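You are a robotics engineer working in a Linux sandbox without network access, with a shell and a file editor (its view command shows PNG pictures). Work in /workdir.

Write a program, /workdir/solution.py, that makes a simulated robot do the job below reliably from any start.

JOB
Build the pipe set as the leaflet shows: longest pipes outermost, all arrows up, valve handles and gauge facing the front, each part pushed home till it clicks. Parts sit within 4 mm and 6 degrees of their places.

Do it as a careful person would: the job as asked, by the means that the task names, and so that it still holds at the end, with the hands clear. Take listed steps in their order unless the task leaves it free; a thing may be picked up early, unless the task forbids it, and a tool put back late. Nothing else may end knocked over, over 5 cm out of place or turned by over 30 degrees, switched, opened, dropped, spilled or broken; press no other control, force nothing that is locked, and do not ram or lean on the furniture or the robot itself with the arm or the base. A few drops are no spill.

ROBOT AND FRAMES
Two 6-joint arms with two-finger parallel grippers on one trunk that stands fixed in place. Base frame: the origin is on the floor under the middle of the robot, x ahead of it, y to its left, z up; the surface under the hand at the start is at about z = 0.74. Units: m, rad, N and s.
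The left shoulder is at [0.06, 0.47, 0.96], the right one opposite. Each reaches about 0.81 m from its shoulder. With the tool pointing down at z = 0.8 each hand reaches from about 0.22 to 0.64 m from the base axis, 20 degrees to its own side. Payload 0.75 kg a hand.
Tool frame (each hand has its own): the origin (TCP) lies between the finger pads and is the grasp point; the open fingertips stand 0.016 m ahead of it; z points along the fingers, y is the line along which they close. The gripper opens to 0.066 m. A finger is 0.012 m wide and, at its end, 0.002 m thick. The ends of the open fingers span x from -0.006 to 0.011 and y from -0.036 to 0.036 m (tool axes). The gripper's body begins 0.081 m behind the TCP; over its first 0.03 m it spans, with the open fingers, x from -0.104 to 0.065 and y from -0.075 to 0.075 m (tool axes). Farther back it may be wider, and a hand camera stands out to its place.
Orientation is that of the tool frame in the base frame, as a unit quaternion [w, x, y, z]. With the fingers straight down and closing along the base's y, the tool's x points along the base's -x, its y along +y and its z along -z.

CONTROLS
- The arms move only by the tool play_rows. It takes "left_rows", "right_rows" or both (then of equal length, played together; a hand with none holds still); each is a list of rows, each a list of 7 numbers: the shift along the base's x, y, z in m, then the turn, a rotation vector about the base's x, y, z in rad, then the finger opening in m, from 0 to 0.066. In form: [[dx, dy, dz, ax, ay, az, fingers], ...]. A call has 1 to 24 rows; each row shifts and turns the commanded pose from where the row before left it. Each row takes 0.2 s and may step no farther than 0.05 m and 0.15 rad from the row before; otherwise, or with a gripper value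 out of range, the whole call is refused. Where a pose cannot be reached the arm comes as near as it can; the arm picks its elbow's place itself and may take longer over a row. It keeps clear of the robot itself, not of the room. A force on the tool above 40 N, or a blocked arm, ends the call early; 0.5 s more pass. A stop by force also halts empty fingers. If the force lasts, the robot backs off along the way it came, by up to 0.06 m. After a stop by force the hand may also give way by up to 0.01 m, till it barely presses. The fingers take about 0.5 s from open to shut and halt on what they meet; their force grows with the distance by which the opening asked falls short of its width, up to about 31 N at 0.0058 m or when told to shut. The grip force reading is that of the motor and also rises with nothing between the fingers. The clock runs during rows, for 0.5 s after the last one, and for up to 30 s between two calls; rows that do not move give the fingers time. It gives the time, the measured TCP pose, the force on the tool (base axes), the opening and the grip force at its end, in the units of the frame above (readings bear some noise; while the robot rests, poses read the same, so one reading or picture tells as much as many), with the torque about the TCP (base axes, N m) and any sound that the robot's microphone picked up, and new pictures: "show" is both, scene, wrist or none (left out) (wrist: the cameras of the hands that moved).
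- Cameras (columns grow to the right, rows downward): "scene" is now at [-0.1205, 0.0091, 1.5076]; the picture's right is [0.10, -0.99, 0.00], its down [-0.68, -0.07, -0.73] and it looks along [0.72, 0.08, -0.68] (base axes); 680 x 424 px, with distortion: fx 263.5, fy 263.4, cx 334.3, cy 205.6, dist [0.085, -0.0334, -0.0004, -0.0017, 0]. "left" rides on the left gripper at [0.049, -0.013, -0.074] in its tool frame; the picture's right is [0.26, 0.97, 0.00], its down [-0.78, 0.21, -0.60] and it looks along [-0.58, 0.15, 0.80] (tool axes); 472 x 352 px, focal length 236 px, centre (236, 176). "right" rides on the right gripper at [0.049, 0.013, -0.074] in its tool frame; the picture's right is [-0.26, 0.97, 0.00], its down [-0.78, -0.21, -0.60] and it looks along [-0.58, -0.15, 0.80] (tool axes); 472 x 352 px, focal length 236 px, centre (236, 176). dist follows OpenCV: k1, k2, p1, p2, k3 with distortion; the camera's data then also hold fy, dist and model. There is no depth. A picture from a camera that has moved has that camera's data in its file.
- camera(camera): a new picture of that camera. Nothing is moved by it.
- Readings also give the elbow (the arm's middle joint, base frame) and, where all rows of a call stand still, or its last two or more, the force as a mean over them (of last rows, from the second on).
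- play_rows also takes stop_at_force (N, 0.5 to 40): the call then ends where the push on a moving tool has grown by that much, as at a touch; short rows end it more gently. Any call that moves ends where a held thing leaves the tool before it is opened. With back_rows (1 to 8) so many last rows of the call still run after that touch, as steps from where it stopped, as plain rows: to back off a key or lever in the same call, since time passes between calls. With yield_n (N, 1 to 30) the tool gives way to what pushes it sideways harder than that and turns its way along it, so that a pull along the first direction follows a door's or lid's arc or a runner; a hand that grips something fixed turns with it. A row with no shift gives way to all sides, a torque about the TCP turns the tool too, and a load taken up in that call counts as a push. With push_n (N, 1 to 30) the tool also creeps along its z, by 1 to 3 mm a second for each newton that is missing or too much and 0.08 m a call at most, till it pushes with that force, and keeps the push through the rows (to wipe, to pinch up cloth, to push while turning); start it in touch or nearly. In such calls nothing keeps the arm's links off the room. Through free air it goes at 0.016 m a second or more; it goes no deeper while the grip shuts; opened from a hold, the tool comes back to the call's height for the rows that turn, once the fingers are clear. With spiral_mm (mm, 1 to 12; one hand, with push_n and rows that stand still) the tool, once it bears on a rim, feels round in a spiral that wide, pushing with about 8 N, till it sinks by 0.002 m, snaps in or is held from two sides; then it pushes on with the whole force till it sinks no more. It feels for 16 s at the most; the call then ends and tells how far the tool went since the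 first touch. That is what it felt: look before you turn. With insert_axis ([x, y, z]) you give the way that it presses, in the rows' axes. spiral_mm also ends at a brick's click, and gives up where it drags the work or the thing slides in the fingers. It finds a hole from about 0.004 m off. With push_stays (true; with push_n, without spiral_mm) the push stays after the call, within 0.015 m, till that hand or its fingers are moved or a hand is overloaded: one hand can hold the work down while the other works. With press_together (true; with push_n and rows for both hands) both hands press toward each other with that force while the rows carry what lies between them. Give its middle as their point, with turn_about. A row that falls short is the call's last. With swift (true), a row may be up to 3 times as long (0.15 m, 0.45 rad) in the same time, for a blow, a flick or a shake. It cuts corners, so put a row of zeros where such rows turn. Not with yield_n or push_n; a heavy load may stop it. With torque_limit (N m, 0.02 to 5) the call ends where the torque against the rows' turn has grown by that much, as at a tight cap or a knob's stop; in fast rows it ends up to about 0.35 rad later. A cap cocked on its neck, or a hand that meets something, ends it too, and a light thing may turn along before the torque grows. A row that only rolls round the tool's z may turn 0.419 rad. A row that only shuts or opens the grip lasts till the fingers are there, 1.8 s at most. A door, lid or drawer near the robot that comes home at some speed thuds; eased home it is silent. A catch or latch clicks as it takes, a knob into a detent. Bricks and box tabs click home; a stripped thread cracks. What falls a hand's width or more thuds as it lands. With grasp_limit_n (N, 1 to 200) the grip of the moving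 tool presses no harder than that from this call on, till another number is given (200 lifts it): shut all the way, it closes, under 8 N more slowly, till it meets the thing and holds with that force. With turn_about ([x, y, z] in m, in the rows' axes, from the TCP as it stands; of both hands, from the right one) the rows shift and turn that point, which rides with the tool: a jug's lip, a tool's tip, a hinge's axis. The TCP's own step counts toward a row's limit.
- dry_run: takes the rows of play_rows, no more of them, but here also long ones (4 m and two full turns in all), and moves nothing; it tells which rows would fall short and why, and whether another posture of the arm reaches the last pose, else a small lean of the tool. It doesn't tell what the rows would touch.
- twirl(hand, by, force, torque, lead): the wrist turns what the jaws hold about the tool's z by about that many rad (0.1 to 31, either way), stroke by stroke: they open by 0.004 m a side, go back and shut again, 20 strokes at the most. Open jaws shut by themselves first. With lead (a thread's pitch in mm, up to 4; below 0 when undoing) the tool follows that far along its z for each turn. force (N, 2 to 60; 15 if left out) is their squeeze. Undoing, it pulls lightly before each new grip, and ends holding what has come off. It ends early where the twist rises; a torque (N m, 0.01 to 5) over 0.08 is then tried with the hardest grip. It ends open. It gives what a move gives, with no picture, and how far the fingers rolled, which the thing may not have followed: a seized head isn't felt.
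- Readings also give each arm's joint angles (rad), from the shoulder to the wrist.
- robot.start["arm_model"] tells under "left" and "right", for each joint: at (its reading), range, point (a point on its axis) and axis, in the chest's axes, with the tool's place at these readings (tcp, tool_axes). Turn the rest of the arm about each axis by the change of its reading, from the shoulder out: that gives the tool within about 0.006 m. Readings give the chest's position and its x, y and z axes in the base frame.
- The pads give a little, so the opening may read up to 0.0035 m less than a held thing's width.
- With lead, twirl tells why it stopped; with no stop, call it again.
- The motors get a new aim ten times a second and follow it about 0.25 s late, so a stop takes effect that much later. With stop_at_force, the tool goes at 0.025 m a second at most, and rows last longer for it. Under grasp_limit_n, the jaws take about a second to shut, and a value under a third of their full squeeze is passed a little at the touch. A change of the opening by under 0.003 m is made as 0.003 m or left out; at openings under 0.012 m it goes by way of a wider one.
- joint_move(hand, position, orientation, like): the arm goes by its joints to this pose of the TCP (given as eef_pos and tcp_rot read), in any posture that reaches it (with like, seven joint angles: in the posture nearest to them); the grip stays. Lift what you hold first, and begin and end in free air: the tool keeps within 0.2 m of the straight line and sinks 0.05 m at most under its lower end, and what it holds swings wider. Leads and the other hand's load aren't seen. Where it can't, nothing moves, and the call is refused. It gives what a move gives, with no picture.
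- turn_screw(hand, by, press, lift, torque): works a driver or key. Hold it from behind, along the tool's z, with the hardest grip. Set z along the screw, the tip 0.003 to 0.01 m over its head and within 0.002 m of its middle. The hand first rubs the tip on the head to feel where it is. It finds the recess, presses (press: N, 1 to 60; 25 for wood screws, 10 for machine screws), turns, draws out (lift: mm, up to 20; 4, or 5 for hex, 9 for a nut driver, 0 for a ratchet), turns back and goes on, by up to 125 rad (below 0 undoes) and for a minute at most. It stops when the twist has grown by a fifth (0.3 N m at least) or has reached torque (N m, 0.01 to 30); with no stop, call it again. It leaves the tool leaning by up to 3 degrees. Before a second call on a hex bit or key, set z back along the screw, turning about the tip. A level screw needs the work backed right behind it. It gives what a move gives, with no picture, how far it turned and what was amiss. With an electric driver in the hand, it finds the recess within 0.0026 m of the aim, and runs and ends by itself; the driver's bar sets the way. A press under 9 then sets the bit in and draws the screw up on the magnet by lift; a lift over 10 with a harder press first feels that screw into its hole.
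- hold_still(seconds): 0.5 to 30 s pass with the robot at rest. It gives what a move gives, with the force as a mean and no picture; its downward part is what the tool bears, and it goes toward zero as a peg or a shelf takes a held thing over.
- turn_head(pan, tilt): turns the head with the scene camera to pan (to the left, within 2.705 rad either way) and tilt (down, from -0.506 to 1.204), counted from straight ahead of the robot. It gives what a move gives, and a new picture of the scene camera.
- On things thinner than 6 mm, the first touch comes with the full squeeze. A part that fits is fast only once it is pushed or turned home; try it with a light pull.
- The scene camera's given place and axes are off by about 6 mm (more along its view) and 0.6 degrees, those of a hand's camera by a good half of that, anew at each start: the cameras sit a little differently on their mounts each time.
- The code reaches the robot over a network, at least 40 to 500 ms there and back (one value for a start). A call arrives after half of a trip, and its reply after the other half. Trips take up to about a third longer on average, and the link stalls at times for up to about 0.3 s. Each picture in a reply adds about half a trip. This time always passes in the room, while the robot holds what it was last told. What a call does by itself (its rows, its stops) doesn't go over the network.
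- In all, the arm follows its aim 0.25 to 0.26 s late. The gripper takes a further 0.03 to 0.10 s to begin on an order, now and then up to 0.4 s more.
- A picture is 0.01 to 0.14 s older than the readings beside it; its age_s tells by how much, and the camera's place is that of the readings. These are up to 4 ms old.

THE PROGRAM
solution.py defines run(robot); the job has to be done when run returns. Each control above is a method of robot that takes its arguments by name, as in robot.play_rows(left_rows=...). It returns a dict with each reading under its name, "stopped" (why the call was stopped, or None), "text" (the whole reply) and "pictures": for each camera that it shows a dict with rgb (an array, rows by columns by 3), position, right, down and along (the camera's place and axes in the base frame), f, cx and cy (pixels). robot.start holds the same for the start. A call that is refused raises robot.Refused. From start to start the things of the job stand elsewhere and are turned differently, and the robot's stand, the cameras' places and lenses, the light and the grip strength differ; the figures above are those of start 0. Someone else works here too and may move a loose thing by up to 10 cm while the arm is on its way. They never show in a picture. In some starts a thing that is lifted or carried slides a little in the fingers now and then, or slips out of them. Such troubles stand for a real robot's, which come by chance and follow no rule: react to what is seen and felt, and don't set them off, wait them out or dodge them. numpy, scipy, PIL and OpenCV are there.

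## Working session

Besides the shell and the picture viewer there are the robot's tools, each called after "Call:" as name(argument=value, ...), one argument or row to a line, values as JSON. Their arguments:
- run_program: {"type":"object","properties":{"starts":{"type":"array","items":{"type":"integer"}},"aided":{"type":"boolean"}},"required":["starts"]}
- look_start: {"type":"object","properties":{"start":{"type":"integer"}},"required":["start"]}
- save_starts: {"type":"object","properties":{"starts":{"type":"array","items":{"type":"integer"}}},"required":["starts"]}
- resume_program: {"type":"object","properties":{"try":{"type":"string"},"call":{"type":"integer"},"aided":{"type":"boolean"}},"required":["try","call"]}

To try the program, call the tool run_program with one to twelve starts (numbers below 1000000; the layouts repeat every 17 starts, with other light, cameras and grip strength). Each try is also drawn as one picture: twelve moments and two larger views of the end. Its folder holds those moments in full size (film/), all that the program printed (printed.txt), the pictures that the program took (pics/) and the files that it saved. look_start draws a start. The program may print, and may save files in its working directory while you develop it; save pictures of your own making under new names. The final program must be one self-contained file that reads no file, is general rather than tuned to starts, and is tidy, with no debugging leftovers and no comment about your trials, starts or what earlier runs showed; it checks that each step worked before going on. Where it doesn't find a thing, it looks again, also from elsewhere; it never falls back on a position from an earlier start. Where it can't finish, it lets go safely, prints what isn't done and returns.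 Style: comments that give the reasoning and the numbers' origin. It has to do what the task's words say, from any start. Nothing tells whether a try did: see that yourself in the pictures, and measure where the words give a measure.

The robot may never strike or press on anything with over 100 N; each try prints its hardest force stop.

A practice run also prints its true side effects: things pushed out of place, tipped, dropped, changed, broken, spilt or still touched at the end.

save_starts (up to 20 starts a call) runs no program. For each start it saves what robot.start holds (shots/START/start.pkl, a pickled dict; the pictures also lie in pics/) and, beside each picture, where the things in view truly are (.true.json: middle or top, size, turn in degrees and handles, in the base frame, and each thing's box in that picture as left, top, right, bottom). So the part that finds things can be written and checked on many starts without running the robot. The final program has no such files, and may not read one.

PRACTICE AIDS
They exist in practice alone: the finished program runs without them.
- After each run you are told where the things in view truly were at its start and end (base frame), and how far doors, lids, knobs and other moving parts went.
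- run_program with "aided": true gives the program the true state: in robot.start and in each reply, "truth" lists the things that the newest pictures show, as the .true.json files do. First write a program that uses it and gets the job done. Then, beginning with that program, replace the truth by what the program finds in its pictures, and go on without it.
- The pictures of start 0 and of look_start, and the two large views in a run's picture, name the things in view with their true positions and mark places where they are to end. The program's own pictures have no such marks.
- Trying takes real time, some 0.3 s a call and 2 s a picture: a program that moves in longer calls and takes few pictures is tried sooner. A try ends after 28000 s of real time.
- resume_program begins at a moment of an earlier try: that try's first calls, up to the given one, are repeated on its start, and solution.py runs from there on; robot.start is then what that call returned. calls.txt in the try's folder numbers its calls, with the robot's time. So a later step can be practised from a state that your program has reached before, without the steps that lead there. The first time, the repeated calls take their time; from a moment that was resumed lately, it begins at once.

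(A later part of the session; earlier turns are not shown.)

```bash
cd /workdir && cat dev/s/p4_views.py dev/s/p5_fit.py
```

```text
# ----------------------------------------------------------------------------------------------
# Pictures of the hand cameras, and the calibration of both arms from them.
# ----------------------------------------------------------------------------------------------

TABLE_Z = 0.74
LINK = [rod((0, 0, -20), (0, 0, 320), 30, ROBOT)]
# How far off the joint readings, then the camera's place and axes on the hand, are expected to be.
ARM_ERRORS = np.r_[np.array([2, 1, 1, 5, 2, 2]) * DEG, np.array([4, 2, 4]) * MM, [0.005] * 3]


# The looks of each material, from pictures in various light: log red / green, log blue / green and
# log brightness; then their spread in saturation, hue and brightness.
LOOKS = np.array([(0, 0, 0, 0.035, 0.028, 0.3), (0.25, -0.335, 4.55, 0.055, 0.028, 0.3),
                  (-0.005, 0.02, 5.05, 0.028, 0.024, 0.3), (0.49, -0.42, 4.25, 0.14, 0.06, 0.38),
                  (0.9, -0.045, 4.45, 0.2, 0.05, 0.3), (-0.31, 0.52, 4.5, 0.15, 0.06, 0.3),
                  (0.19, -0.76, 4.4, 0.17, 0.06, 0.45), (-0.04, 0.055, 4.5, 0.025, 0.022, 0.25),
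                  (0, 0, 3.0, 0.25, 0.25, 0.35), (0, 0, 3.75, 0.03, 0.03, 0.22)])


class Palette:
    """Tells materials by their colour in one camera.

    The fingers are a neutral black and always in view, so they show the cast of the light. The
    table's colour is whatever most of the table shows.
    """

    def __init__(self):
        self.fingers, self.tables = [], []

    def features(self, colour):
        colour = colour * (32 / np.mean(self.fingers, 0)).astype(np.float32)
        red, green, blue = np.moveaxis(np.log(colour + 12), -1, 0)
        return np.stack([red - green, blue - green, np.log(colour.mean(-1) + 12)], -1)

    def learn(self, view):
        colour, rays = view.blocks(8).reshape(-1, 3), view.rays(view.grid(8).reshape(-1, 2))
        which = cast(view.eye, rays, view.robot)[2]
        fingers = colour[(which == 0) | (which == 1)]
        self.fingers.append(fingers[fingers.sum(1) <= np.median(fingers.sum(1))].mean(0))
        spot = view.eye + rays * (TABLE_Z - view.eye[2]) / np.minimum(rays[:, 2:], -1e-3)
        self.tables.append(colour[(which < 0) & (abs(spot[:, 0] - 0.42) < 0.15) & (abs(spot[:, 1]) < 0.55)])
        table = self.features(np.vstack(self.tables[:12]))
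        for _ in range(3):
            off = norm(table[:, :2] - np.median(table[:, :2], 0))
            table = table[off <= np.quantile(off, 0.65)]
        self.looks = LOOKS.astype(np.float32)
        self.looks[TABLE, :3] = np.median(table, 0)

    def likeness(self, colour):
        """For each colour, the chance of each material; the last is anything else."""
        a, b, light = np.moveaxis(self.features(colour)[..., None, :] - self.looks[:, :3], -1, 0)
        hue, spreads = np.arctan2(self.looks[:, 1], self.looks[:, 0]), self.looks[:, 3:].T
        far = (((a * np.cos(hue) + b * np.sin(hue)) / spreads[0]) ** 2
               + ((b * np.cos(hue) - a * np.sin(hue)) / spreads[1]) ** 2 + (light / spreads[2]) ** 2)
        chance = np.insert((1 + far / 7) ** -5 / spreads.prod(0), OTHER, 4, -1)  # a bell with long tails
        return chance / chance.sum(-1, keepdims=True)


def robot_solids(side, q, width):
    """An arm as (solids, pose) pairs, for casting rays."""
    joints, _, T = chain(side, q)
    links = [(LINK, pose(joints[k], along(joints[k + 1] - joints[k]))) for k in (1, 2)]
    return [(FINGERS[0], T @ pose(-Y * width / 2)), (FINGERS[1], T @ pose(Y * width / 2)), (HAND_SOLIDS, T), *links]


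class View:
    """A picture, with how both arms stood when it was taken."""

    def __init__(self, picture, arm, other):
        self.rgb, self.f = picture["rgb"], picture["f"]
        self.size = np.array(self.rgb.shape[1::-1])
        self.middle = np.array([picture["cx"], picture["cy"]]) - 0.5  # pixel centres at whole numbers
        self.arm, self.stood = arm, {a: (a.reading, a.width) for a in (arm, other)}
        self.shift = np.zeros(6)  # what its own hand is off by beyond that, about the camera
        self.place()
        arm.palette.learn(self)

    def place(self):
        """Work out the poses of the camera and the arms from their errors as they are known now."""
        q = {arm: reading + arm.errors[:6] for arm, (reading, _) in self.stood.items()}
        self.tools = {arm: tool_pose(arm.side, q[arm]) for arm in q}
        off = moved(np.eye(4), self.shift, apply(self.tools[self.arm], self.arm.camera()[:3, 3]))
        self.robot = [(solids, off @ T if arm is self.arm else T)
                      for arm in q for solids, T in robot_solids(arm.side, q[arm], self.stood[arm][1])]
        tool = self.tools[self.arm] = off @ self.tools[self.arm]
        self.T = tool @ self.arm.camera()  # finer than the picture's own data, which are rounded to 1 mm
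        # How the camera shifts and turns with each of its arm's errors.
        self.response = np.hstack([jacobian(self.arm.side, q[self.arm], self.eye), np.kron(np.eye(2), tool[:3, :3])])

    @property
    def eye(self):
        return self.T[:3, 3]

    def project(self, points):
        """Pixels of points; those behind the camera fall far outside the picture."""
        p = (points - self.eye) @ self.T[:3, :3]
        return np.where(p[..., 2:] > 0.02, p[..., :2] / np.maximum(p[..., 2:], 0.02) * self.f + self.middle, -999)

    def rays(self, pixels):
        return unit(np.insert((pixels - self.middle) / self.f, 2, 1, -1)) @ self.T[:3, :3].T

    def inside(self, pixels, margin=0):
        return ((pixels >= margin) & (pixels <= self.size - 1 - margin)).all(-1)

    def grid(self, step):
        """The middles of square blocks of that many pixels, by row and column."""
        return np.stack(np.meshgrid(*(np.arange(n // step) for n in self.size)), -1) * step + (step - 1) / 2

    def blocks(self, step):
        """The mean colour of those blocks."""
        return cv2.resize(self.rgb, tuple(self.size // step), interpolation=cv2.INTER_AREA).astype(np.float32)

    def robot_mask(self):
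        """The pixels that show the robot, with a margin."""
        pixels = self.grid(4)
        hit = cast(self.eye, self.rays(pixels.reshape(-1, 2)), self.robot)[2] >= 0
        wide = cv2.dilate(hit.reshape(pixels.shape[:2]).astype(np.uint8), np.ones((3, 3)))
        return cv2.resize(wide, tuple(self.size), interpolation=cv2.INTER_NEAREST) > 0


def matched_rays(views):
    """Rows: the numbers of two views, and the rays (camera axes) in which both see one feature."""
    sift, features, rows = cv2.SIFT_create(contrastThreshold=0.02, enable_precise_upscale=True), [], []
    for view in views:
        grey = cv2.cvtColor(view.rgb, cv2.COLOR_RGB2GRAY)
        spots, looks = sift.detectAndCompute(grey, (~view.robot_mask()).astype(np.uint8))
        looks = np.ones((0, 128)) if looks is None else looks
        rays = np.insert((np.reshape([s.pt for s in spots], (-1, 2)) - view.middle) / view.f, 2, 1, 1)
        features.append((rays, unit(np.sqrt(looks))))
    for a, b in itertools.combinations([k for k, (rays, _) in enumerate(features) if len(rays) > 12], 2):
        alike = features[a][1] @ features[b][1].T
        best, gap = alike.argmax(1), 1 - np.partition(alike, -2, 1)[:, -2:]
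        sure = (gap[:, 1] < 0.64 * gap[:, 0]) & (alike.argmax(0)[best] == np.arange(len(best)))
        A, B = features[a][0][sure], features[b][0][best[sure]]
        if len(A) >= 12:
            good = cv2.findEssentialMat(A[:, :2], B[:, :2], np.eye(3), cv2.RANSAC, 0.99, 1 / views[a].f, 200)[1]
            if good is not None and good.sum() >= max(12, 0.3 * len(A)):
                rows.append(np.c_[np.tile([a, b], (len(A), 1)), A, B][good[:, 0] > 0])
    if not rows:
        raise Trouble("the pictures have nothing in common")
    return np.vstack(rows)


def calibrate(arms, views):
    """Find the arms' errors for which the rays to the same feature meet.

    Returns the information matrix of the errors, in units of ARM_ERRORS.
    """
    rows = matched_rays(views)
    a, b = rows[:, :2].T.astype(int)
    _, pair, count = np.unique(a * len(views) + b, return_inverse=True, return_counts=True)
    noise = 0.3 * np.sqrt(1 + count[pair] / 6)  # pixels; the matches of one pair share their errors
    for scale in (20, 10, 5, 3, 2, 1, 0.7, 0.7, 0.7):
        T, response = np.array([v.T for v in views]), np.array([error_response(arms, v) for v in views])
        A, B = (T[a, :3, :3] @ rows[:, 2:5, None])[..., 0], (T[b, :3, :3] @ rows[:, 5:, None])[..., 0]
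        base = T[b, :3, 3] - T[a, :3, 3]
        across, by_a, by_b = np.cross(A, B), np.cross(B, base), np.cross(base, A)
        per_pixel = np.hypot(*(norm((g[:, None] @ T[k, :3, :2])[:, 0]) for g, k in ((by_a, a), (by_b, b)))) / views[0].f
        miss = (base * across).sum(1) / per_pixel
        # The scale of the base line drops out of a miss in pixels, hence the term along it.
        by_base = across - unit(base) * (unit(base) * across).sum(1)[:, None]
        J = (np.c_[-by_base, np.cross(A, by_a)][:, None] @ response[a]
             + np.c_[by_base, np.cross(B, by_b)][:, None] @ response[b])[:, 0] / per_pixel[:, None]
        weight = 1 / (noise * max(1, scale / 2)) ** 2 / (1 + (miss / scale) ** 2)
        known = (J.T * weight) @ J + np.eye(24)
        so_far = np.concatenate([arm.errors / ARM_ERRORS for arm in arms])
        correct(arms, views, -np.linalg.solve(known, J.T @ (weight * miss) + so_far))
    return known


def error_response(arms, view):
    """How a camera moves with the errors of both arms, in units of ARM_ERRORS."""
    return np.hstack([view.response * ARM_ERRORS * (arm is view.arm) for arm in arms])


def correct(arms, views, change):
    for arm, part in zip(arms, change.reshape(2, 12)):
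        arm.errors = arm.errors + part * ARM_ERRORS
    for view in views:
        view.place()
# ----------------------------------------------------------------------------------------------
# Things, and fitting their poses to the edges in pictures.
# ----------------------------------------------------------------------------------------------

@dataclass(eq=False)
class Thing:
    name: str
    shape: Shape
    key: int = WOOD           # the colour by which it is looked for
    front: bool = False       # whether its turn about its own z matters
    flat: bool = False        # whether it always lies flat on the table
    local: np.ndarray = None  # the pose in the parent's frame; None while it is not known
    parent: object = None     # the arm that holds it or the thing that it sits in; None: the base
    clues: np.ndarray = None  # what pictures have told so far of which way round it is

    @property
    def middle(self):
        return self.shape.centre if self.shape else 0.4 * X

    def frame(self, view=None):
        """The parent's pose, now or when that picture was taken."""
        if isinstance(self.parent, Arm):
            return view.tools[self.parent] if view else self.parent.T
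        return self.parent.pose(view) if self.parent else np.eye(4)

    def pose(self, view=None):
        return self.frame(view) @ self.local

    def centre(self, view=None):
        return apply(self.pose(view), self.middle)

    def lineage(self):
        return [self] + (self.parent.lineage() if isinstance(self.parent, Thing) else [])

    def attach(self, parent, T=None):
        """Give it another parent, where it is or at the pose T."""
        T = self.pose() if T is None else T
        self.parent = parent
        self.local = inv(self.frame()) @ T


def outline(view, wanted, scene, gap=3):
    """Where the edges of the wanted things should show, about gap pixels apart.

    Gives their points, pixels and normals in the picture, the materials behind and before the
    normals, and the index of their thing in wanted. The rest of the scene may hide them.
    """
    found = [np.zeros((0, 7))]
    for k, thing in enumerate(wanted):
        T, centre = thing.pose(view), thing.centre(view)
        step = gap * norm(centre - view.eye) / view.f
        if angle_between(centre - view.eye, view.T[:3, 2]) < 0.9 + thing.shape.radius / norm(centre - view.eye):
            points, tangents = map(np.vstack, zip(*(s.edges(apply(inv(T), view.eye), step) for s in thing.shape.solids)))
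            found.append(np.c_[apply(T, points), tangents @ T[:3, :3].T, np.full(len(points), k)])
    found = np.vstack(found)
    found = found[view.inside(view.project(found[:, :3]), 3)]
    points, owner, pixels = found[:, :3], found[:, 6].astype(int), view.project(found[:, :3])
    normals = unit(view.project(points + 1e-4 * found[:, 3:6]) - pixels) @ [[0, 1], [-1, 0]]
    # Two rays to each side tell whether this is an edge between two fields of some width.
    solids = [(t.shape.solids, t.pose(view)) for t in [*wanted, *(t for t in scene if t not in wanted)]]
    beside = np.concatenate([pixels + shift * normals for shift in (-0.2, 0.2, -1.2, 1.2)])
    hits = [x.reshape(4, -1) for x in cast(view.eye, view.rays(beside), solids + view.robot)]
    flip = hits[0][1] < hits[0][0]
    normals[flip] *= -1
    depth, material, which = (np.where(flip, x[[1, 0, 3, 2]], x) for x in hits)
    distance, drop = norm(points - view.eye), depth[1] - depth[0]
    good = ((abs(depth[0] - distance) < 2 * MM + 0.012 * distance) & ((material[0] != material[1]) | (drop > 6 * MM))
            & ((which[0] == owner) | (which[1] == owner) & (drop < 2 * MM)) & (material[:2] == material[2:]).all(0))
    return points[good], pixels[good], normals[good], material[0, good], material[1, good], owner[good]


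def edges_near(view, pixels, normals, inner, outer, reach):
    """The three best edges along each normal: how far off each is, and how well it suits (0 to 1)."""
    steps = np.arange(-reach - 2, reach + 7)
    at, image = pixels[:, None] + steps[:, None] * normals[:, None], view.rgb.astype(np.float32)
    tangents = normals[:, None, ::-1] * [1, -1]
    left, mid, right = (cv2.remap(image, (at + k * tangents).astype(np.float32), None, cv2.INTER_LINEAR,
                                  borderMode=cv2.BORDER_REPLICATE) for k in (-1, 0, 1))
    colour = (left + mid + right) / 3
    slope, aslant = norm(colour[:, 2:] - colour[:, :-2]), norm(left - right)[:, 2:-6]
    before, here, after = slope[:, :-6], slope[:, 1:-5], slope[:, 2:-4]
    offset = steps[2:-6] + 0.5 * (before - after) / np.minimum(before - 2 * here + after, -1e-3)
    strength = np.maximum(here - aslant, 0) ** 2 * ((here > before) & (here >= after))
    faint = 2 + 0.1 * colour[:, 2:-6].mean(-1)  # contrast counts in proportion to the brightness
    # The colours should go over from the one material to the other.
    seen = view.arm.palette.likeness(colour)
    inside, outside = (np.take_along_axis(seen, material[:, None, None], 2)[..., 0] for material in (inner, outer))
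    wall = (outer[:, None] == TABLE) * seen[:, -3:, [WHITE, GREY, OTHER]].sum(2).mean(1, keepdims=True)
    lead = (inside * (1 - wall * inside[:, -3:].mean(1, keepdims=True)) - outside)[:, :-4]
    change = np.clip((lead[:, :-4] + lead[:, 1:-3] - lead[:, 3:-1] - lead[:, 4:]) / 3, 0, 1)
    # That tells nothing of white before a white wall. There the outline is the edge beyond which all is calm.
    stir = np.maximum.accumulate(slope[:, ::-1], 1)[:, ::-1][:, 4:-2]
    change = np.maximum(change, 0.8 * wall * np.exp(-(stir / (0.5 * faint + 0.12 * here)) ** 2))
    suits = strength / (strength + faint ** 2) * np.where(inner[:, None] == outer[:, None], 0.15, 0.04 + change)
    best = np.argsort(-suits, 1)[:, :3]
    return np.take_along_axis(offset, best, 1), np.take_along_axis(suits, best, 1)


def leave(shift, turn):
    """How far off a pose may be, in mm and degrees: one number for all axes, or one for each."""
    return np.r_[np.ones(3) * shift * MM, np.ones(3) * turn * DEG]


VIEW_SLACK = leave(0.5, 0.1)  # what is left of a camera's error after calibration


def fit(views, free, scene, reach=8, slack=None, known=None):
    """Move the free things ({thing: leave, in the parent's axes}) till their edges match the views.

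    Each camera may shift a little; one that is given a slack of its own ({view: leave}) stays
    shifted. Given what is known of the arms' errors, those are corrected as well, and known is
    updated. Returns for each thing that moves the number of edge points that were found where
    they should be, and the number that should show.
    """
    wanted, arms = [t for t in scene if any(a in free for a in t.lineage())], sorted(views[0].stood, key=lambda a: a.side)
    first = {t: 6 * k for k, t in enumerate(free)}
    own, errors = 6 * len(free), 24 * (known is not None)
    total, tally, slack = np.zeros(own + errors), {}, slack or {}
    for reach in (reach, 4) if reach > 4 else (reach,):
        seen = []
        for view in views:
            points, pixels, normals, inner, outer, owner = outline(view, wanted, scene)
            if not len(points):
                continue
            # How far an edge moves along its normal when its point moves.
            p = (points - view.eye) @ view.T[:3, :3]
            pull = np.c_[normals, -(normals * p[:, :2]).sum(1) / p[:, 2]] * view.f / p[:, 2:] @ view.T[:3, :3].T
            camera = -np.c_[pull, np.cross(points - view.eye, pull)]
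            camera[np.array([t.parent is view.arm for t in wanted])[owner]] = 0  # what it holds moves with it
            J = np.zeros((len(points), own + errors))
            for k, thing in enumerate(wanted):
                for mover in (a for a in thing.lineage() if a in free):
                    i, R = owner == k, mover.frame(view)[:3, :3]
                    J[i, first[mover]:first[mover] + 6] = np.c_[
                        pull[i] @ R, np.cross(points[i] - mover.centre(view), pull[i]) @ R] * free[mover]
            if errors:
                J[:, own:] = camera @ error_response(arms, view)
            seen.append((view, slack.get(view, VIEW_SLACK), J, camera, owner, inner != outer,
                         *edges_near(view, pixels, normals, inner, outer, reach)))
        prior = np.eye(own + errors)
        if errors:
            prior[own:, own:] = known
        step, shifts, tally = np.zeros(own + errors), np.zeros((len(seen), 6)), np.zeros((len(wanted), 2))
        for blur in [*np.geomspace(reach / 1.5, 0.7, 9), 0.7, 0.7]:
            H, g, backs = prior.copy(), -prior @ total, []
            tally[:] = 0
            for (view, scale, J, camera, owner, clear, offset, suits), shift in zip(seen, shifts):
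                C = camera * scale
                miss = offset - (J @ step + C @ shift)[:, None]
                share = suits * np.exp(-0.5 * (miss / blur) ** 2)
                share /= share.sum(1, keepdims=True) + 0.06
                # Neighbouring points err alike, so each counts as if it were good to two blurs only.
                weight, target = share.sum(1) / (2 * blur) ** 2, (share * offset).sum(1) / (2 * blur) ** 2
                # The camera's own shift is eliminated here and worked out again below.
                loose, link = np.linalg.inv((C.T * weight) @ C + np.eye(6)), (C.T * weight) @ J
                drag = C.T @ target - view.shift * scale / (scale ** 2 + 1e-12)
                H += (J.T * weight) @ J - link.T @ loose @ link
                g += J.T @ target - link.T @ loose @ drag
                backs.append((loose, link, drag))
                np.add.at(tally, owner, np.c_[share.sum(1) * clear, clear])
            step = np.linalg.solve(H, g)
            shifts = [loose @ (drag - link @ step) for loose, link, drag in backs]
        total += step
        for (view, scale, *_), shift in zip(seen, shifts):
            if view in slack:
                view.shift = view.shift + shift * scale
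                view.place()
        for thing, k in first.items():
            thing.local = moved(thing.local, step[k:k + 6] * free[thing], apply(thing.local, thing.middle))
        if errors:
            correct(arms, views, step[own:])
    if errors:
        known[:] = np.linalg.inv(np.linalg.inv(H)[own:, own:])
    return dict(zip(wanted, tally))
```

```bash
cd /workdir && cat dev/s/p6_find.py dev/s/p7_space.py
```

```text
# ----------------------------------------------------------------------------------------------
# Finding things. A guess at a pose is rated by how much better the colours in the pictures are
# explained with the thing there than without it.
# ----------------------------------------------------------------------------------------------

# How often a material (row) looks like another (column): tapes and labels bear white signs, white
# turns grey in the shade, and a bore shows the material of its wall.
LOOKS_LIKE = np.eye(OTHER + 1, dtype=np.float32) + 0.02
LOOKS_LIKE[[RED, BLUE, WHITE, GREY, COPPER], [WHITE, WHITE, GREY, WHITE, WOOD]] = 0.15
LOOKS_LIKE[[GREY, WHITE, YELLOW], ROBOT] = 0.15, 0.06, 0.1
LOOKS_LIKE[BORE, TABLE + 1:] = 0.5


class Evidence:
    """Pictures at half size, with the depth and the fitness of the known scene in each pixel."""

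    def __init__(self, views, table, scene):
        self.views, self.table = views, table
        self.seen, self.fitness, self.depth, self.shown = [], [], [], []
        for view in views:
            likeness = view.arm.palette.likeness(view.blocks(2))
            fitness = np.log(likeness @ LOOKS_LIKE.T)
            rays = view.rays(view.grid(2))
            depth = (table.local[:3, 3] - view.eye) @ table.local[:3, 2] / np.minimum(rays @ table.local[:3, 2], -1e-3)
            depth[view.robot_mask()[::2, ::2]] = 0
            # Walls, the floor and the leaflet make wide fields that are not table; nothing there needs explaining.
            seen = likeness.argmax(-1).astype(np.uint8)
            wide = (int(0.04 * view.f / max(view.eye[2] - TABLE_Z - 0.1, 0.06)),) * 2
            strange, bare = (cv2.blur((m & (depth > 0)).astype(np.float32), wide)
                             for m in (~np.isin(seen, (TABLE, WOOD)), seen == TABLE))
            backdrop = cv2.dilate(((strange > 0.7) & (bare < 0.04)).astype(np.uint8), np.ones(wide)) > 0
            fitness[..., OTHER] = fitness[..., TABLE:OTHER].max(-1)
            self.seen.append(seen)
            self.fitness.append(fitness.astype(np.float16))
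            self.depth.append(depth.astype(np.float32))
            self.shown.append(np.where(backdrop, OTHER, TABLE).astype(np.uint8))
        for thing in scene:
            self.add(thing)

    def add(self, thing):
        for view, depth, shown in zip(self.views, self.depth, self.shown):
            T = thing.pose(view)
            corners = view.project(apply(T, thing.shape.points[::7])) / 2
            (left, top), (right, bottom) = np.clip([corners.min(0) - 3, corners.max(0) + 4], 0, 999).astype(int)
            window = np.s_[top:bottom, left:right]
            rays = view.rays(view.grid(2)[window])
            far, material, _ = cast(view.eye, rays.reshape(-1, 3), [(thing.shape.solids, T)])
            nearer = far.reshape(rays.shape[:2]) < np.minimum(depth[window], 5)
            depth[window][nearer], shown[window][nearer] = far[nearer.ravel()], material[nearer.ravel()]

    def look_up(self, k, points):
        """Row and column of points in picture k, and whether nothing known hides them there."""
        view = self.views[k]
        pixels = view.project(points)
        column, row = np.moveaxis(np.clip((pixels + 0.5) // 2, 0, view.size // 2 - 1).astype(int), -1, 0)
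        return (row, column), view.inside(pixels) & (norm(points - view.eye) < self.depth[k][row, column] + 2 * MM)

    def spots(self, colours, radius):
        """Places where the pictures agree on those colours and no known thing has them."""
        odd = [np.isin(seen, colours) & (depth > 0) & (shown != OTHER)
               & (cv2.dilate(np.isin(shown, colours).astype(np.uint8), np.ones((5, 5))) == 0)
               for seen, depth, shown in zip(self.seen, self.depth, self.shown)]
        heights, points = TABLE_Z + np.arange(0, 0.13, 0.005), []
        for view, mask in zip(self.views, odd):
            pixels = view.grid(2)[cv2.medianBlur(mask.astype(np.uint8), 3) > 0]
            rays = view.rays(pixels[RNG.permutation(thinned(np.c_[pixels, 0 * pixels[:, 0]], radius / 3e-3))[:150]])
            points.append(view.eye + rays[:, None] * ((heights - view.eye[2]) / np.minimum(rays[:, 2:], -1e-3))[..., None])
        points = np.vstack(points)
        votes = -9.0 * ((abs(points[..., 0] - 0.42) > 0.35) | (abs(points[..., 1]) > 0.64))
        for k, mask in enumerate(odd):
            at, visible = self.look_up(k, points)
            votes += visible * (mask[at] - 2 * (self.seen[k][at] == TABLE) - ((self.seen[k][at] == WOOD) & (WOOD not in colours)))
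        good = votes.max(1) >= 2
        points, votes, spots = points[good, votes.argmax(1)[good]], votes.max(1)[good], []
        near, free = norm(points[:, None] - points) < radius, np.ones(len(points), bool)
        while free.any() and len(spots) < 16:
            group = near[((near @ (votes * free)) * free).argmax()] & free
            spots.append(np.average(points[group], 0, votes[group]))
            free &= ~group & (norm(points - spots[-1]) > 1.3 * radius)
        return spots

    def best_views(self, spot):
        """The nearest pictures that show the spot and what is around it."""
        around = spot + 0.02 * np.vstack([X, Y, -X, -Y, Z, 0.3 * Z])
        worth = np.array([self.look_up(k, around)[1].mean() / norm(spot - v.eye) for k, v in enumerate(self.views)])
        return np.argsort(-worth)[:np.clip(np.count_nonzero(worth), 1, 7)]

    def rate(self, shape, poses, pictures, count=100):
        """The gain for each pose, summed over the shape's surface in mm^2, in a typical picture."""
        some = np.linspace(0, len(shape.points) - 1, count).astype(int)
        points, materials = apply(poses, shape.points[some]), shape.materials[some]
        normals, gain = shape.normals[some] @ np.swapaxes(poses[:, :3, :3], 1, 2), 0
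        for k in pictures:
            at, visible = self.look_up(k, points)
            facing = np.maximum((unit(self.views[k].eye - points) * normals).sum(-1), 0) * visible
            gain += (facing * (self.fitness[k][(*at, materials)] - self.fitness[k][(*at, self.shown[k][at])])).sum(1)
        lowest = apply(inv(self.table.local), points.reshape(-1, 3))[:, 2].reshape(-1, count).min(1)
        likely = np.interp(lowest, np.array([-15, -5, 18, 26]) * MM, [0.3, 1, 1, 0.5])
        return gain * likely / (len(pictures) + 1) / count * shape.area

    def climb(self, thing, T, pictures):
        """Improve a guess by random steps that get smaller."""
        freedom = leave([30, 30, 0], [0, 0, 15]) if thing.flat else leave(4, 7)
        for size in np.geomspace(1, 0.15, 12 if thing.flat else 6):
            steps = np.vstack([np.zeros(6), RNG.normal(size=(40, 6)) * freedom * size])
            poses = moved(T, steps, apply(T, thing.shape.centre))
            T = poses[self.rate(thing.shape, poses, pictures, 300 if thing.flat else 100).argmax()]
        return T

    def guesses(self, thing, colours, spots):
        """The best poses that put a piece of the thing in those colours on one of the spots, with their pictures."""
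        shape, found = thing.shape, []
        keys = shape.points[np.isin(shape.materials, colours)]
        keys = np.array([k.mean(0) for k in np.array_split(keys[keys[:, 2].argsort()], 1 + 2 * (len(colours) > 1))])
        turns = spin(2, spread(2 * np.pi, 15 * DEG))
        rolls = turns[::3] if thing.front else np.eye(3)[None]
        lying = (turns[:, None] @ spin(0, np.pi / 2) @ rolls).reshape(-1, 3, 3)
        for R in (turns[:12], turns[12:]) if thing.flat else (rolls, lying):
            rated = []
            for spot, pictures in spots:
                poses = np.vstack([pose(spot - R @ key, R) for key in keys])
                if thing.flat:
                    poses[:, 2, 3] = 0
                    poses = self.table.local @ poses
                gains = self.rate(shape, poses, pictures)
                rated.append((gains.max(), poses[gains.argmax()], pictures))
            found += sorted(rated, key=lambda guess: -guess[0])[:4]
        return [(thing, self.climb(thing, T, pictures), pictures) for _, T, pictures in found]


PLAIN = 0.03  # blank faces measure less than this, printed ones twice as much or more


def busyness(view, thing, local, scene):
    """How much the brightness changes along the thing's z where its signs should be, if at that pose.

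    Gives the weighted sum and the sum of the weights.
    """
    T = thing.frame(view) @ local
    points = apply(T, thing.shape.signs)
    near = cast(view.eye, unit(points - view.eye), [(thing.shape.solids, T)] + view.robot
                + [(t.shape.solids, t.pose(view)) for t in scene if t is not thing])[0]
    facing = (unit(view.eye - points) * (thing.shape.sign_normals @ T[:3, :3].T)).sum(1)
    good = (abs(near - norm(points - view.eye)) < MM) & (facing > 0.4) & view.inside(view.project(points), 3)
    if good.sum() < 4:
        return 0, 0
    above, below = (cv2.remap(view.rgb.astype(np.float32), view.project(points[None, good] + step * T[:3, 2])
                              .astype(np.float32), None, cv2.INTER_LINEAR)[0].sum(1) for step in (MM, -MM))
    weight = (0.2 * facing / near)[good] ** 4
    return abs(above - below) / (above + below + 30) @ weight, weight.sum()


def agreement(view, thing, poses, scene):
    """How well the colours round a thing are explained, pixel by pixel, with it at each of the poses."""
    radius = 1.1 * thing.shape.radius * view.f / norm(thing.centre(view) - view.eye)
    step = np.ceil(radius / 40)
    around = np.mgrid[-radius:radius:step, -radius:radius:step].reshape(2, -1).T
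    pixels = (view.project(thing.centre(view)) + around[norm(around) < radius]).round().astype(int)
    pixels = pixels[view.inside(pixels)]
    fitness = np.log(view.arm.palette.likeness(view.rgb[pixels[:, 1], pixels[:, 0]].astype(np.float32)) @ LOOKS_LIKE.T)
    rays = view.rays(pixels)
    depth, material, _ = cast(view.eye, rays, [(t.shape.solids, t.pose(view)) for t in scene if t is not thing] + view.robot)
    hits = [cast(view.eye, rays, [(thing.shape.solids, thing.frame(view) @ local)]) for local in poses]
    shown = [np.where(far < depth, its, material) for far, its, _ in hits]
    return fitness[np.arange(len(rays)), shown].sum(1) * step ** 2


def turn_right_way(views, thing, scene):
    """Some parts have much the same outline both ways round; their arrows, dial or handle tell which it is."""
    if thing.shape.flip is None:
        return
    poses = [thing.local, thing.local @ thing.shape.flip]
    if thing.clues is None:
        # A dial that lies face down is not seen at all, and then the plain back has to tell.
        thing.clues = np.array([(0.5 * PLAIN, 0.5)] * 2)
    for view in views:
        if thing.shape.signs is None:
            thing.clues[:, 0] += agreement(view, thing, poses, scene)
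        else:
            thing.clues += [busyness(view, thing, local, scene) for local in poses]
    worth = thing.clues[:, 0] / thing.clues[:, 1]
    if thing.shape.signs is not None:
        worth *= [1 + (T[2, 2] > 0.9) for T in thing.frame() @ poses]  # things seldom stand on their heads
    LOG('      way round', thing.name, (worth * 100 if thing.shape.signs is not None else worth[0] - worth[1]), 'FLIPPED' * int(worth[1] > worth[0]))  #D
    if worth[1] > worth[0]:
        thing.local, thing.clues = poses[1], thing.clues[::-1]


def best_twin(views, thing, scene, reach=6):
    """Fit the thing as it is, as each of its twins and upright, and keep the best."""
    starts, tried = [thing.local @ twin for twin in (np.eye(4), *thing.shape.twins)], []
    ups = [np.sign(T[2, 2]) * (abs(T[2, 2]) > 0.55) for T in starts]  # what is not lying stands straight
    for T, up in [*zip(starts, ups)] + [(starts[0], 1)] * (1 not in ups):
        thing.local = moved(T, np.r_[0, 0, 0, turn_between(T[:3, 2], up * Z)], apply(T, thing.middle))
        freedom = leave([8, 8, 0], [0, 0, 3]) if thing.flat else leave(4, [1, 1, 10] if up else 8)
        tried.append((support(fit(views, {thing: freedom}, scene, reach)[thing]) + 0.1 * up, thing.local))
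    thing.local = max(tried, key=lambda t: t[0])[1]


def support(tally):
    """The share of a thing's edges that were found; a few points alone don't count for much."""
    return tally[0] / (tally[1] + 12)


def find(views, table, scene, missing):
    """Look for the missing things, best guess first; each that is found explains its pixels."""
    evidence, found, refuted = Evidence(views, table, scene), [], {t: [np.zeros(3)] for t in missing}
    # First the wooden things, then the parts by their key colours, then by any colour, as the key may be hidden.
    for flat, colours in ((True, ()),) * 2 + ((False, ()),) * 2 + ((False, (WHITE, COPPER, RED, BLUE, YELLOW, GREY)),) * 2:
        sought = {t: (colours or (t.key,), 0.09 if flat else 0.017) for t in missing if t.flat == flat and t not in found}
        spots = {kind: [(s, evidence.best_views(s)) for s in evidence.spots(*kind)] for kind in set(sought.values())}
        guesses = [guess for t, kind in sought.items() for guess in evidence.guesses(
            t, kind[0], [spot for spot in spots[kind] if (norm(refuted[t] - spot[0]) < 0.03).sum() < 3])]
        while guesses:
            gains = [evidence.rate(t.shape, T[None], pictures, 400)[0] / t.shape.area for t, T, pictures in guesses]
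            best = np.argmax([g * t.shape.area for g, (t, _, _) in zip(gains, guesses)])
            thing, T, pictures = guesses.pop(best)
            if gains[best] < 0.06:
                continue
            thing.attach(table, T)
            known = [*scene, *found, thing]
            best_twin([views[k] for k in pictures], thing, known, 12 if flat else 6)
            share = support(fit(views, {thing: leave([4, 4, 0], [0, 0, 2]) if flat else leave(2, 2)}, known, 4)[thing])
            # Things neither sink into the table nor hover; that tells long pipes from short ones in the stand.
            lowest = apply(thing.local, thing.shape.points)[:, 2].min()
            if share > (0.6 if flat else 0.48) and -8 * MM < lowest < (24 * MM if share < 0.7 or lowest < 45 * MM else 1):
                found.append(thing)
                thing.clues = None
                turn_right_way(views, thing, known)
                evidence.add(thing)
                guesses = [guess for guess in guesses if guess[0] is not thing]
            else:
                LOG('      reject', thing.name, thing.centre() / MM, gains[best], share, lowest / MM) if share > .42 else 0  #D
                refuted[thing].append(thing.centre())
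                thing.local = None
# ----------------------------------------------------------------------------------------------
# Keeping clear. Obstacles are points on surfaces; the arm that moves is a set of balls.
# ----------------------------------------------------------------------------------------------

PLATFORM_X, PLATFORM_Z = 0.18, 0.83  # the front and the top of the robot's own stand
LINK_RADIUS, BODY_MARGIN = 0.04, 4 * MM
HAND_SKIN, FINGER_SKIN, LINK_SKIN = (s.points[thinned(s.points, gap * MM)] for s, gap in (
    (Shape(HAND_SOLIDS), 8), (Shape(FINGERS[1]), 3), (Shape(LINK), 15)))


def hand_skin(opening):
    finger = FINGER_SKIN + Y * opening / 2
    return np.vstack([HAND_SKIN, finger, finger * [1, -1, 1]])


def arm_skin(side, q, opening):
    links = [apply(T, LINK_SKIN) for _, T in robot_solids(side, q, opening)[3:]]
    return np.vstack([apply(tool_pose(side, q), hand_skin(opening)), *links])


def hand_balls(T, opening):
    """The balls of the hand's body and of its fingers, each as (centres, radii), for a stack of poses."""
    finger = FINGER_BALLS[:, :3] + np.reshape(opening, (-1, 1, 1)) * Y / 2
    return [(apply(T, BODY_BALLS[:, :3]), BODY_BALLS[:, 3] + BODY_MARGIN),
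            (apply(T, np.concatenate([finger, finger * [1, -1, 1]], 1)), np.tile(FINGER_BALLS[:, 3], 2))]


def tree_of(points):
    return cKDTree(points, leafsize=32, balanced_tree=False)


def room_among(tree, groups, room):
    """Cut down room, one number for each pose, to the gap between its balls and the tree's points."""
    room = room + np.zeros(len(groups[0][0]))
    for centres, radii in groups:
        left = room > -5 * MM  # those that are hopeless already need no more work
        if left.any():
            gaps = tree.query(centres[left], distance_upper_bound=np.max(radii) + room.max())[0] - radii
            room[left] = np.minimum(room[left], gaps.min(1))
    return room


def strange_obstacles(views, table, scene):
    """Points on whatever else stands behind and beside the work: the leaflet, walls, other kits.

    They stand where the pictures show neither table nor a known thing, and reach as high as
    no picture sees past them.
    """
    evidence, step = Evidence(views, table, scene), 0.015
    cells = np.mgrid[0.2:0.95:step, -0.85:0.85:step, TABLE_Z + 0.004:1.15:step].transpose(1, 2, 3, 0)
    clear, strange = np.zeros((2, *cells.shape[:3]), bool)
    for k, (seen, shown) in enumerate(zip(evidence.seen, evidence.shown)):
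        at, visible = evidence.look_up(k, cells)
        bare = cv2.erode(((seen == TABLE) | (seen == shown) & (shown == WOOD)).astype(np.uint8), np.ones((2, 2))) > 0
        clear |= visible & bare[at]
        strange |= visible & ~bare[at] & np.isin(shown[at], (TABLE, OTHER))
    # Near the robot, what is not table is the floor beyond its edge.
    outskirts = (cells[..., 0, 0] > 0.45) | (abs(cells[..., 0, 1]) > 0.57) & (cells[..., 0, 0] > 0.29)
    ground = cv2.morphologyEx((strange[..., 0] & ~clear[..., 0] & outskirts).astype(np.uint8), cv2.MORPH_OPEN, np.ones((3, 3)))
    solid = np.logical_and.accumulate(~clear, 2) & (cv2.dilate(ground, np.ones((2, 2)))[..., None] > 0)
    return cells[solid & ~binary_erosion(solid, border_value=1)]


class Space:
    """All that one arm has to keep clear of. Where nothing else helps, the margins to things shrink by brush."""

    def __init__(self, arm, points, table, brush):
        self.arm, self.tree, self.table, self.brush = arm, tree_of(points), table, brush

    def room(self, Q, opening, load=None, enough=12 * MM):
        """The least gap round the arm, and round the points of its load (tool axes), in each posture."""
        joints, _, T = chain(self.arm.side, Q)
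        links = np.concatenate([np.linspace(joints[:, k], joints[:, k + 1], 7, axis=1)[:, 1:] for k in (1, 2)], 1)
        groups = [*hand_balls(T, opening), (links, LINK_RADIUS)]
        if load is not None:
            groups.append((apply(T, load), 2 * MM))
        # The hand can fold back onto its own arm; the last stretch of the forearm is meant to be near it.
        body, radii = groups[0]
        room = np.minimum(enough, (norm(body[:, ::3, None] - links[:, None, :-2]) - radii[::3, None]).min((1, 2)))
        for centres, radii in groups:
            height = (centres - self.table[:3, 3]) @ self.table[:3, 2] + 2 * MM  # brushing the table does no harm
            platform = np.maximum(centres[..., 0] - PLATFORM_X, centres[..., 2] - PLATFORM_Z)
            room = np.minimum(room, (np.minimum(height, platform) - radii).min(1))
        return room_among(self.tree, [(centres, radii - self.brush) for centres, radii in groups], room)

    def route(self, goal, opening, load=None):
        """A paced path from here to the goal: the roomiest that is found, and the slower the tighter it is."""
        for room in np.array([25, 16, 10, 6, 3]) * MM:
            way = self.waypoints(goal, opening, load, room)
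            if way is not None:
                return np.vstack([paced(self.arm.side, np.linspace(a, b, 20), 9 * MM + room) for a, b in zip(way, way[1:])])
        raise Trouble("there is no clear way for the %s arm" % self.arm.side)

    def waypoints(self, goal, opening, load, room):
        """Postures from here to the goal, such that straight joint moves between them keep that room.

        The shortest way through random postures is checked leg by leg, and legs that fail are struck off.
        """
        side, ends = self.arm.side, np.array([self.arm.q, goal])
        T, end_room = tool_pose(side, ends), self.room(ends, opening, load, room)

        def spare(Q):
            """The room beyond what is needed. Near both ends it may be as tight as it is there."""
            away = np.array([norm(apply(tool_pose(side, Q), HAND_CORNERS) - apply(end, HAND_CORNERS)).max(1) for end in T])
            needed = np.minimum((end_room[:, None] - 1.5 * MM + 4 * room * away).min(0), room - 1e-6)
            return self.room(Q, opening, load, room) - needed

        # From either end: up, back along the fingers, towards the shoulder and a little to any side.
        near = T[RNG.integers(2, size=200)]
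        ways = [1.2 * Z, -near[:, :3, 2], unit(SHOULDER[side] - near[:, :3, 3]), 0.5 * RNG.normal(size=(200, 3))]
        near[:, :3, 3] += sum(way * RNG.uniform(0, 0.55, (200, 1)) ** 3 for way in ways)
        nodes = joints_for(side, near)
        nodes[120:, 3:] = ends[0, 3:] + RNG.uniform(size=(80, 3)) * (ends[1, 3:] - ends[0, 3:])
        nodes[170:, :3] = posture(self.arm, 0.33, 0.37, 1.08, 0, 0)[:3] + RNG.normal(0, (0.5, 0.25, 0.25), (30, 3))
        nodes = nodes[leeway(nodes) > 0]
        nodes = np.vstack([ends, nodes[spare(nodes) >= 0]])
        lengths = norm((nodes[:, None] - nodes) * JOINT_LEVERS) + 1e-9
        costs, passed = lengths + 0.03, set()
        for _ in range(80):
            before = dijkstra(costs, indices=1, return_predecessors=True)[1]
            if before[0] < 0:
                break
            way = [0]
            while way[-1] != 1:
                way.append(before[way[-1]])
            for a, b in set(zip(way, way[1:])) - passed:
                Q = np.linspace(nodes[a], nodes[b], int(lengths[a, b] / 0.012) + 5)
                gaps = spare(Q)
                if gaps.min() < 0:
                    # Other legs that pass near the worst posture are likely to fail as well, so they are tried later.
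                    off = (nodes - Q[gaps.argmin()]) * JOINT_LEVERS
                    squares = (off ** 2).sum(1)[:, None]
                    ahead = (squares - off @ off.T) / lengths
                    nearest = np.clip(ahead, 0, lengths)
                    costs += 0.2 * np.exp(-(squares - 2 * ahead * nearest + nearest ** 2) / 0.08 ** 2)
                    costs[a, b] = costs[b, a] = np.inf
                    break
                passed.add((a, b))
            else:
                return nodes[way]


HAND_CORNERS = np.array([(0, 0, 16), (-122, 0, -96), (63, 0, -70), (0, 76, -72), (0, -76, -72)]) * MM
JOINT_LEVERS = np.array([0.6, 0.6, 0.45, 0.2, 0.2, 0.13])  # about how far the hand moves for a radian of each joint
```

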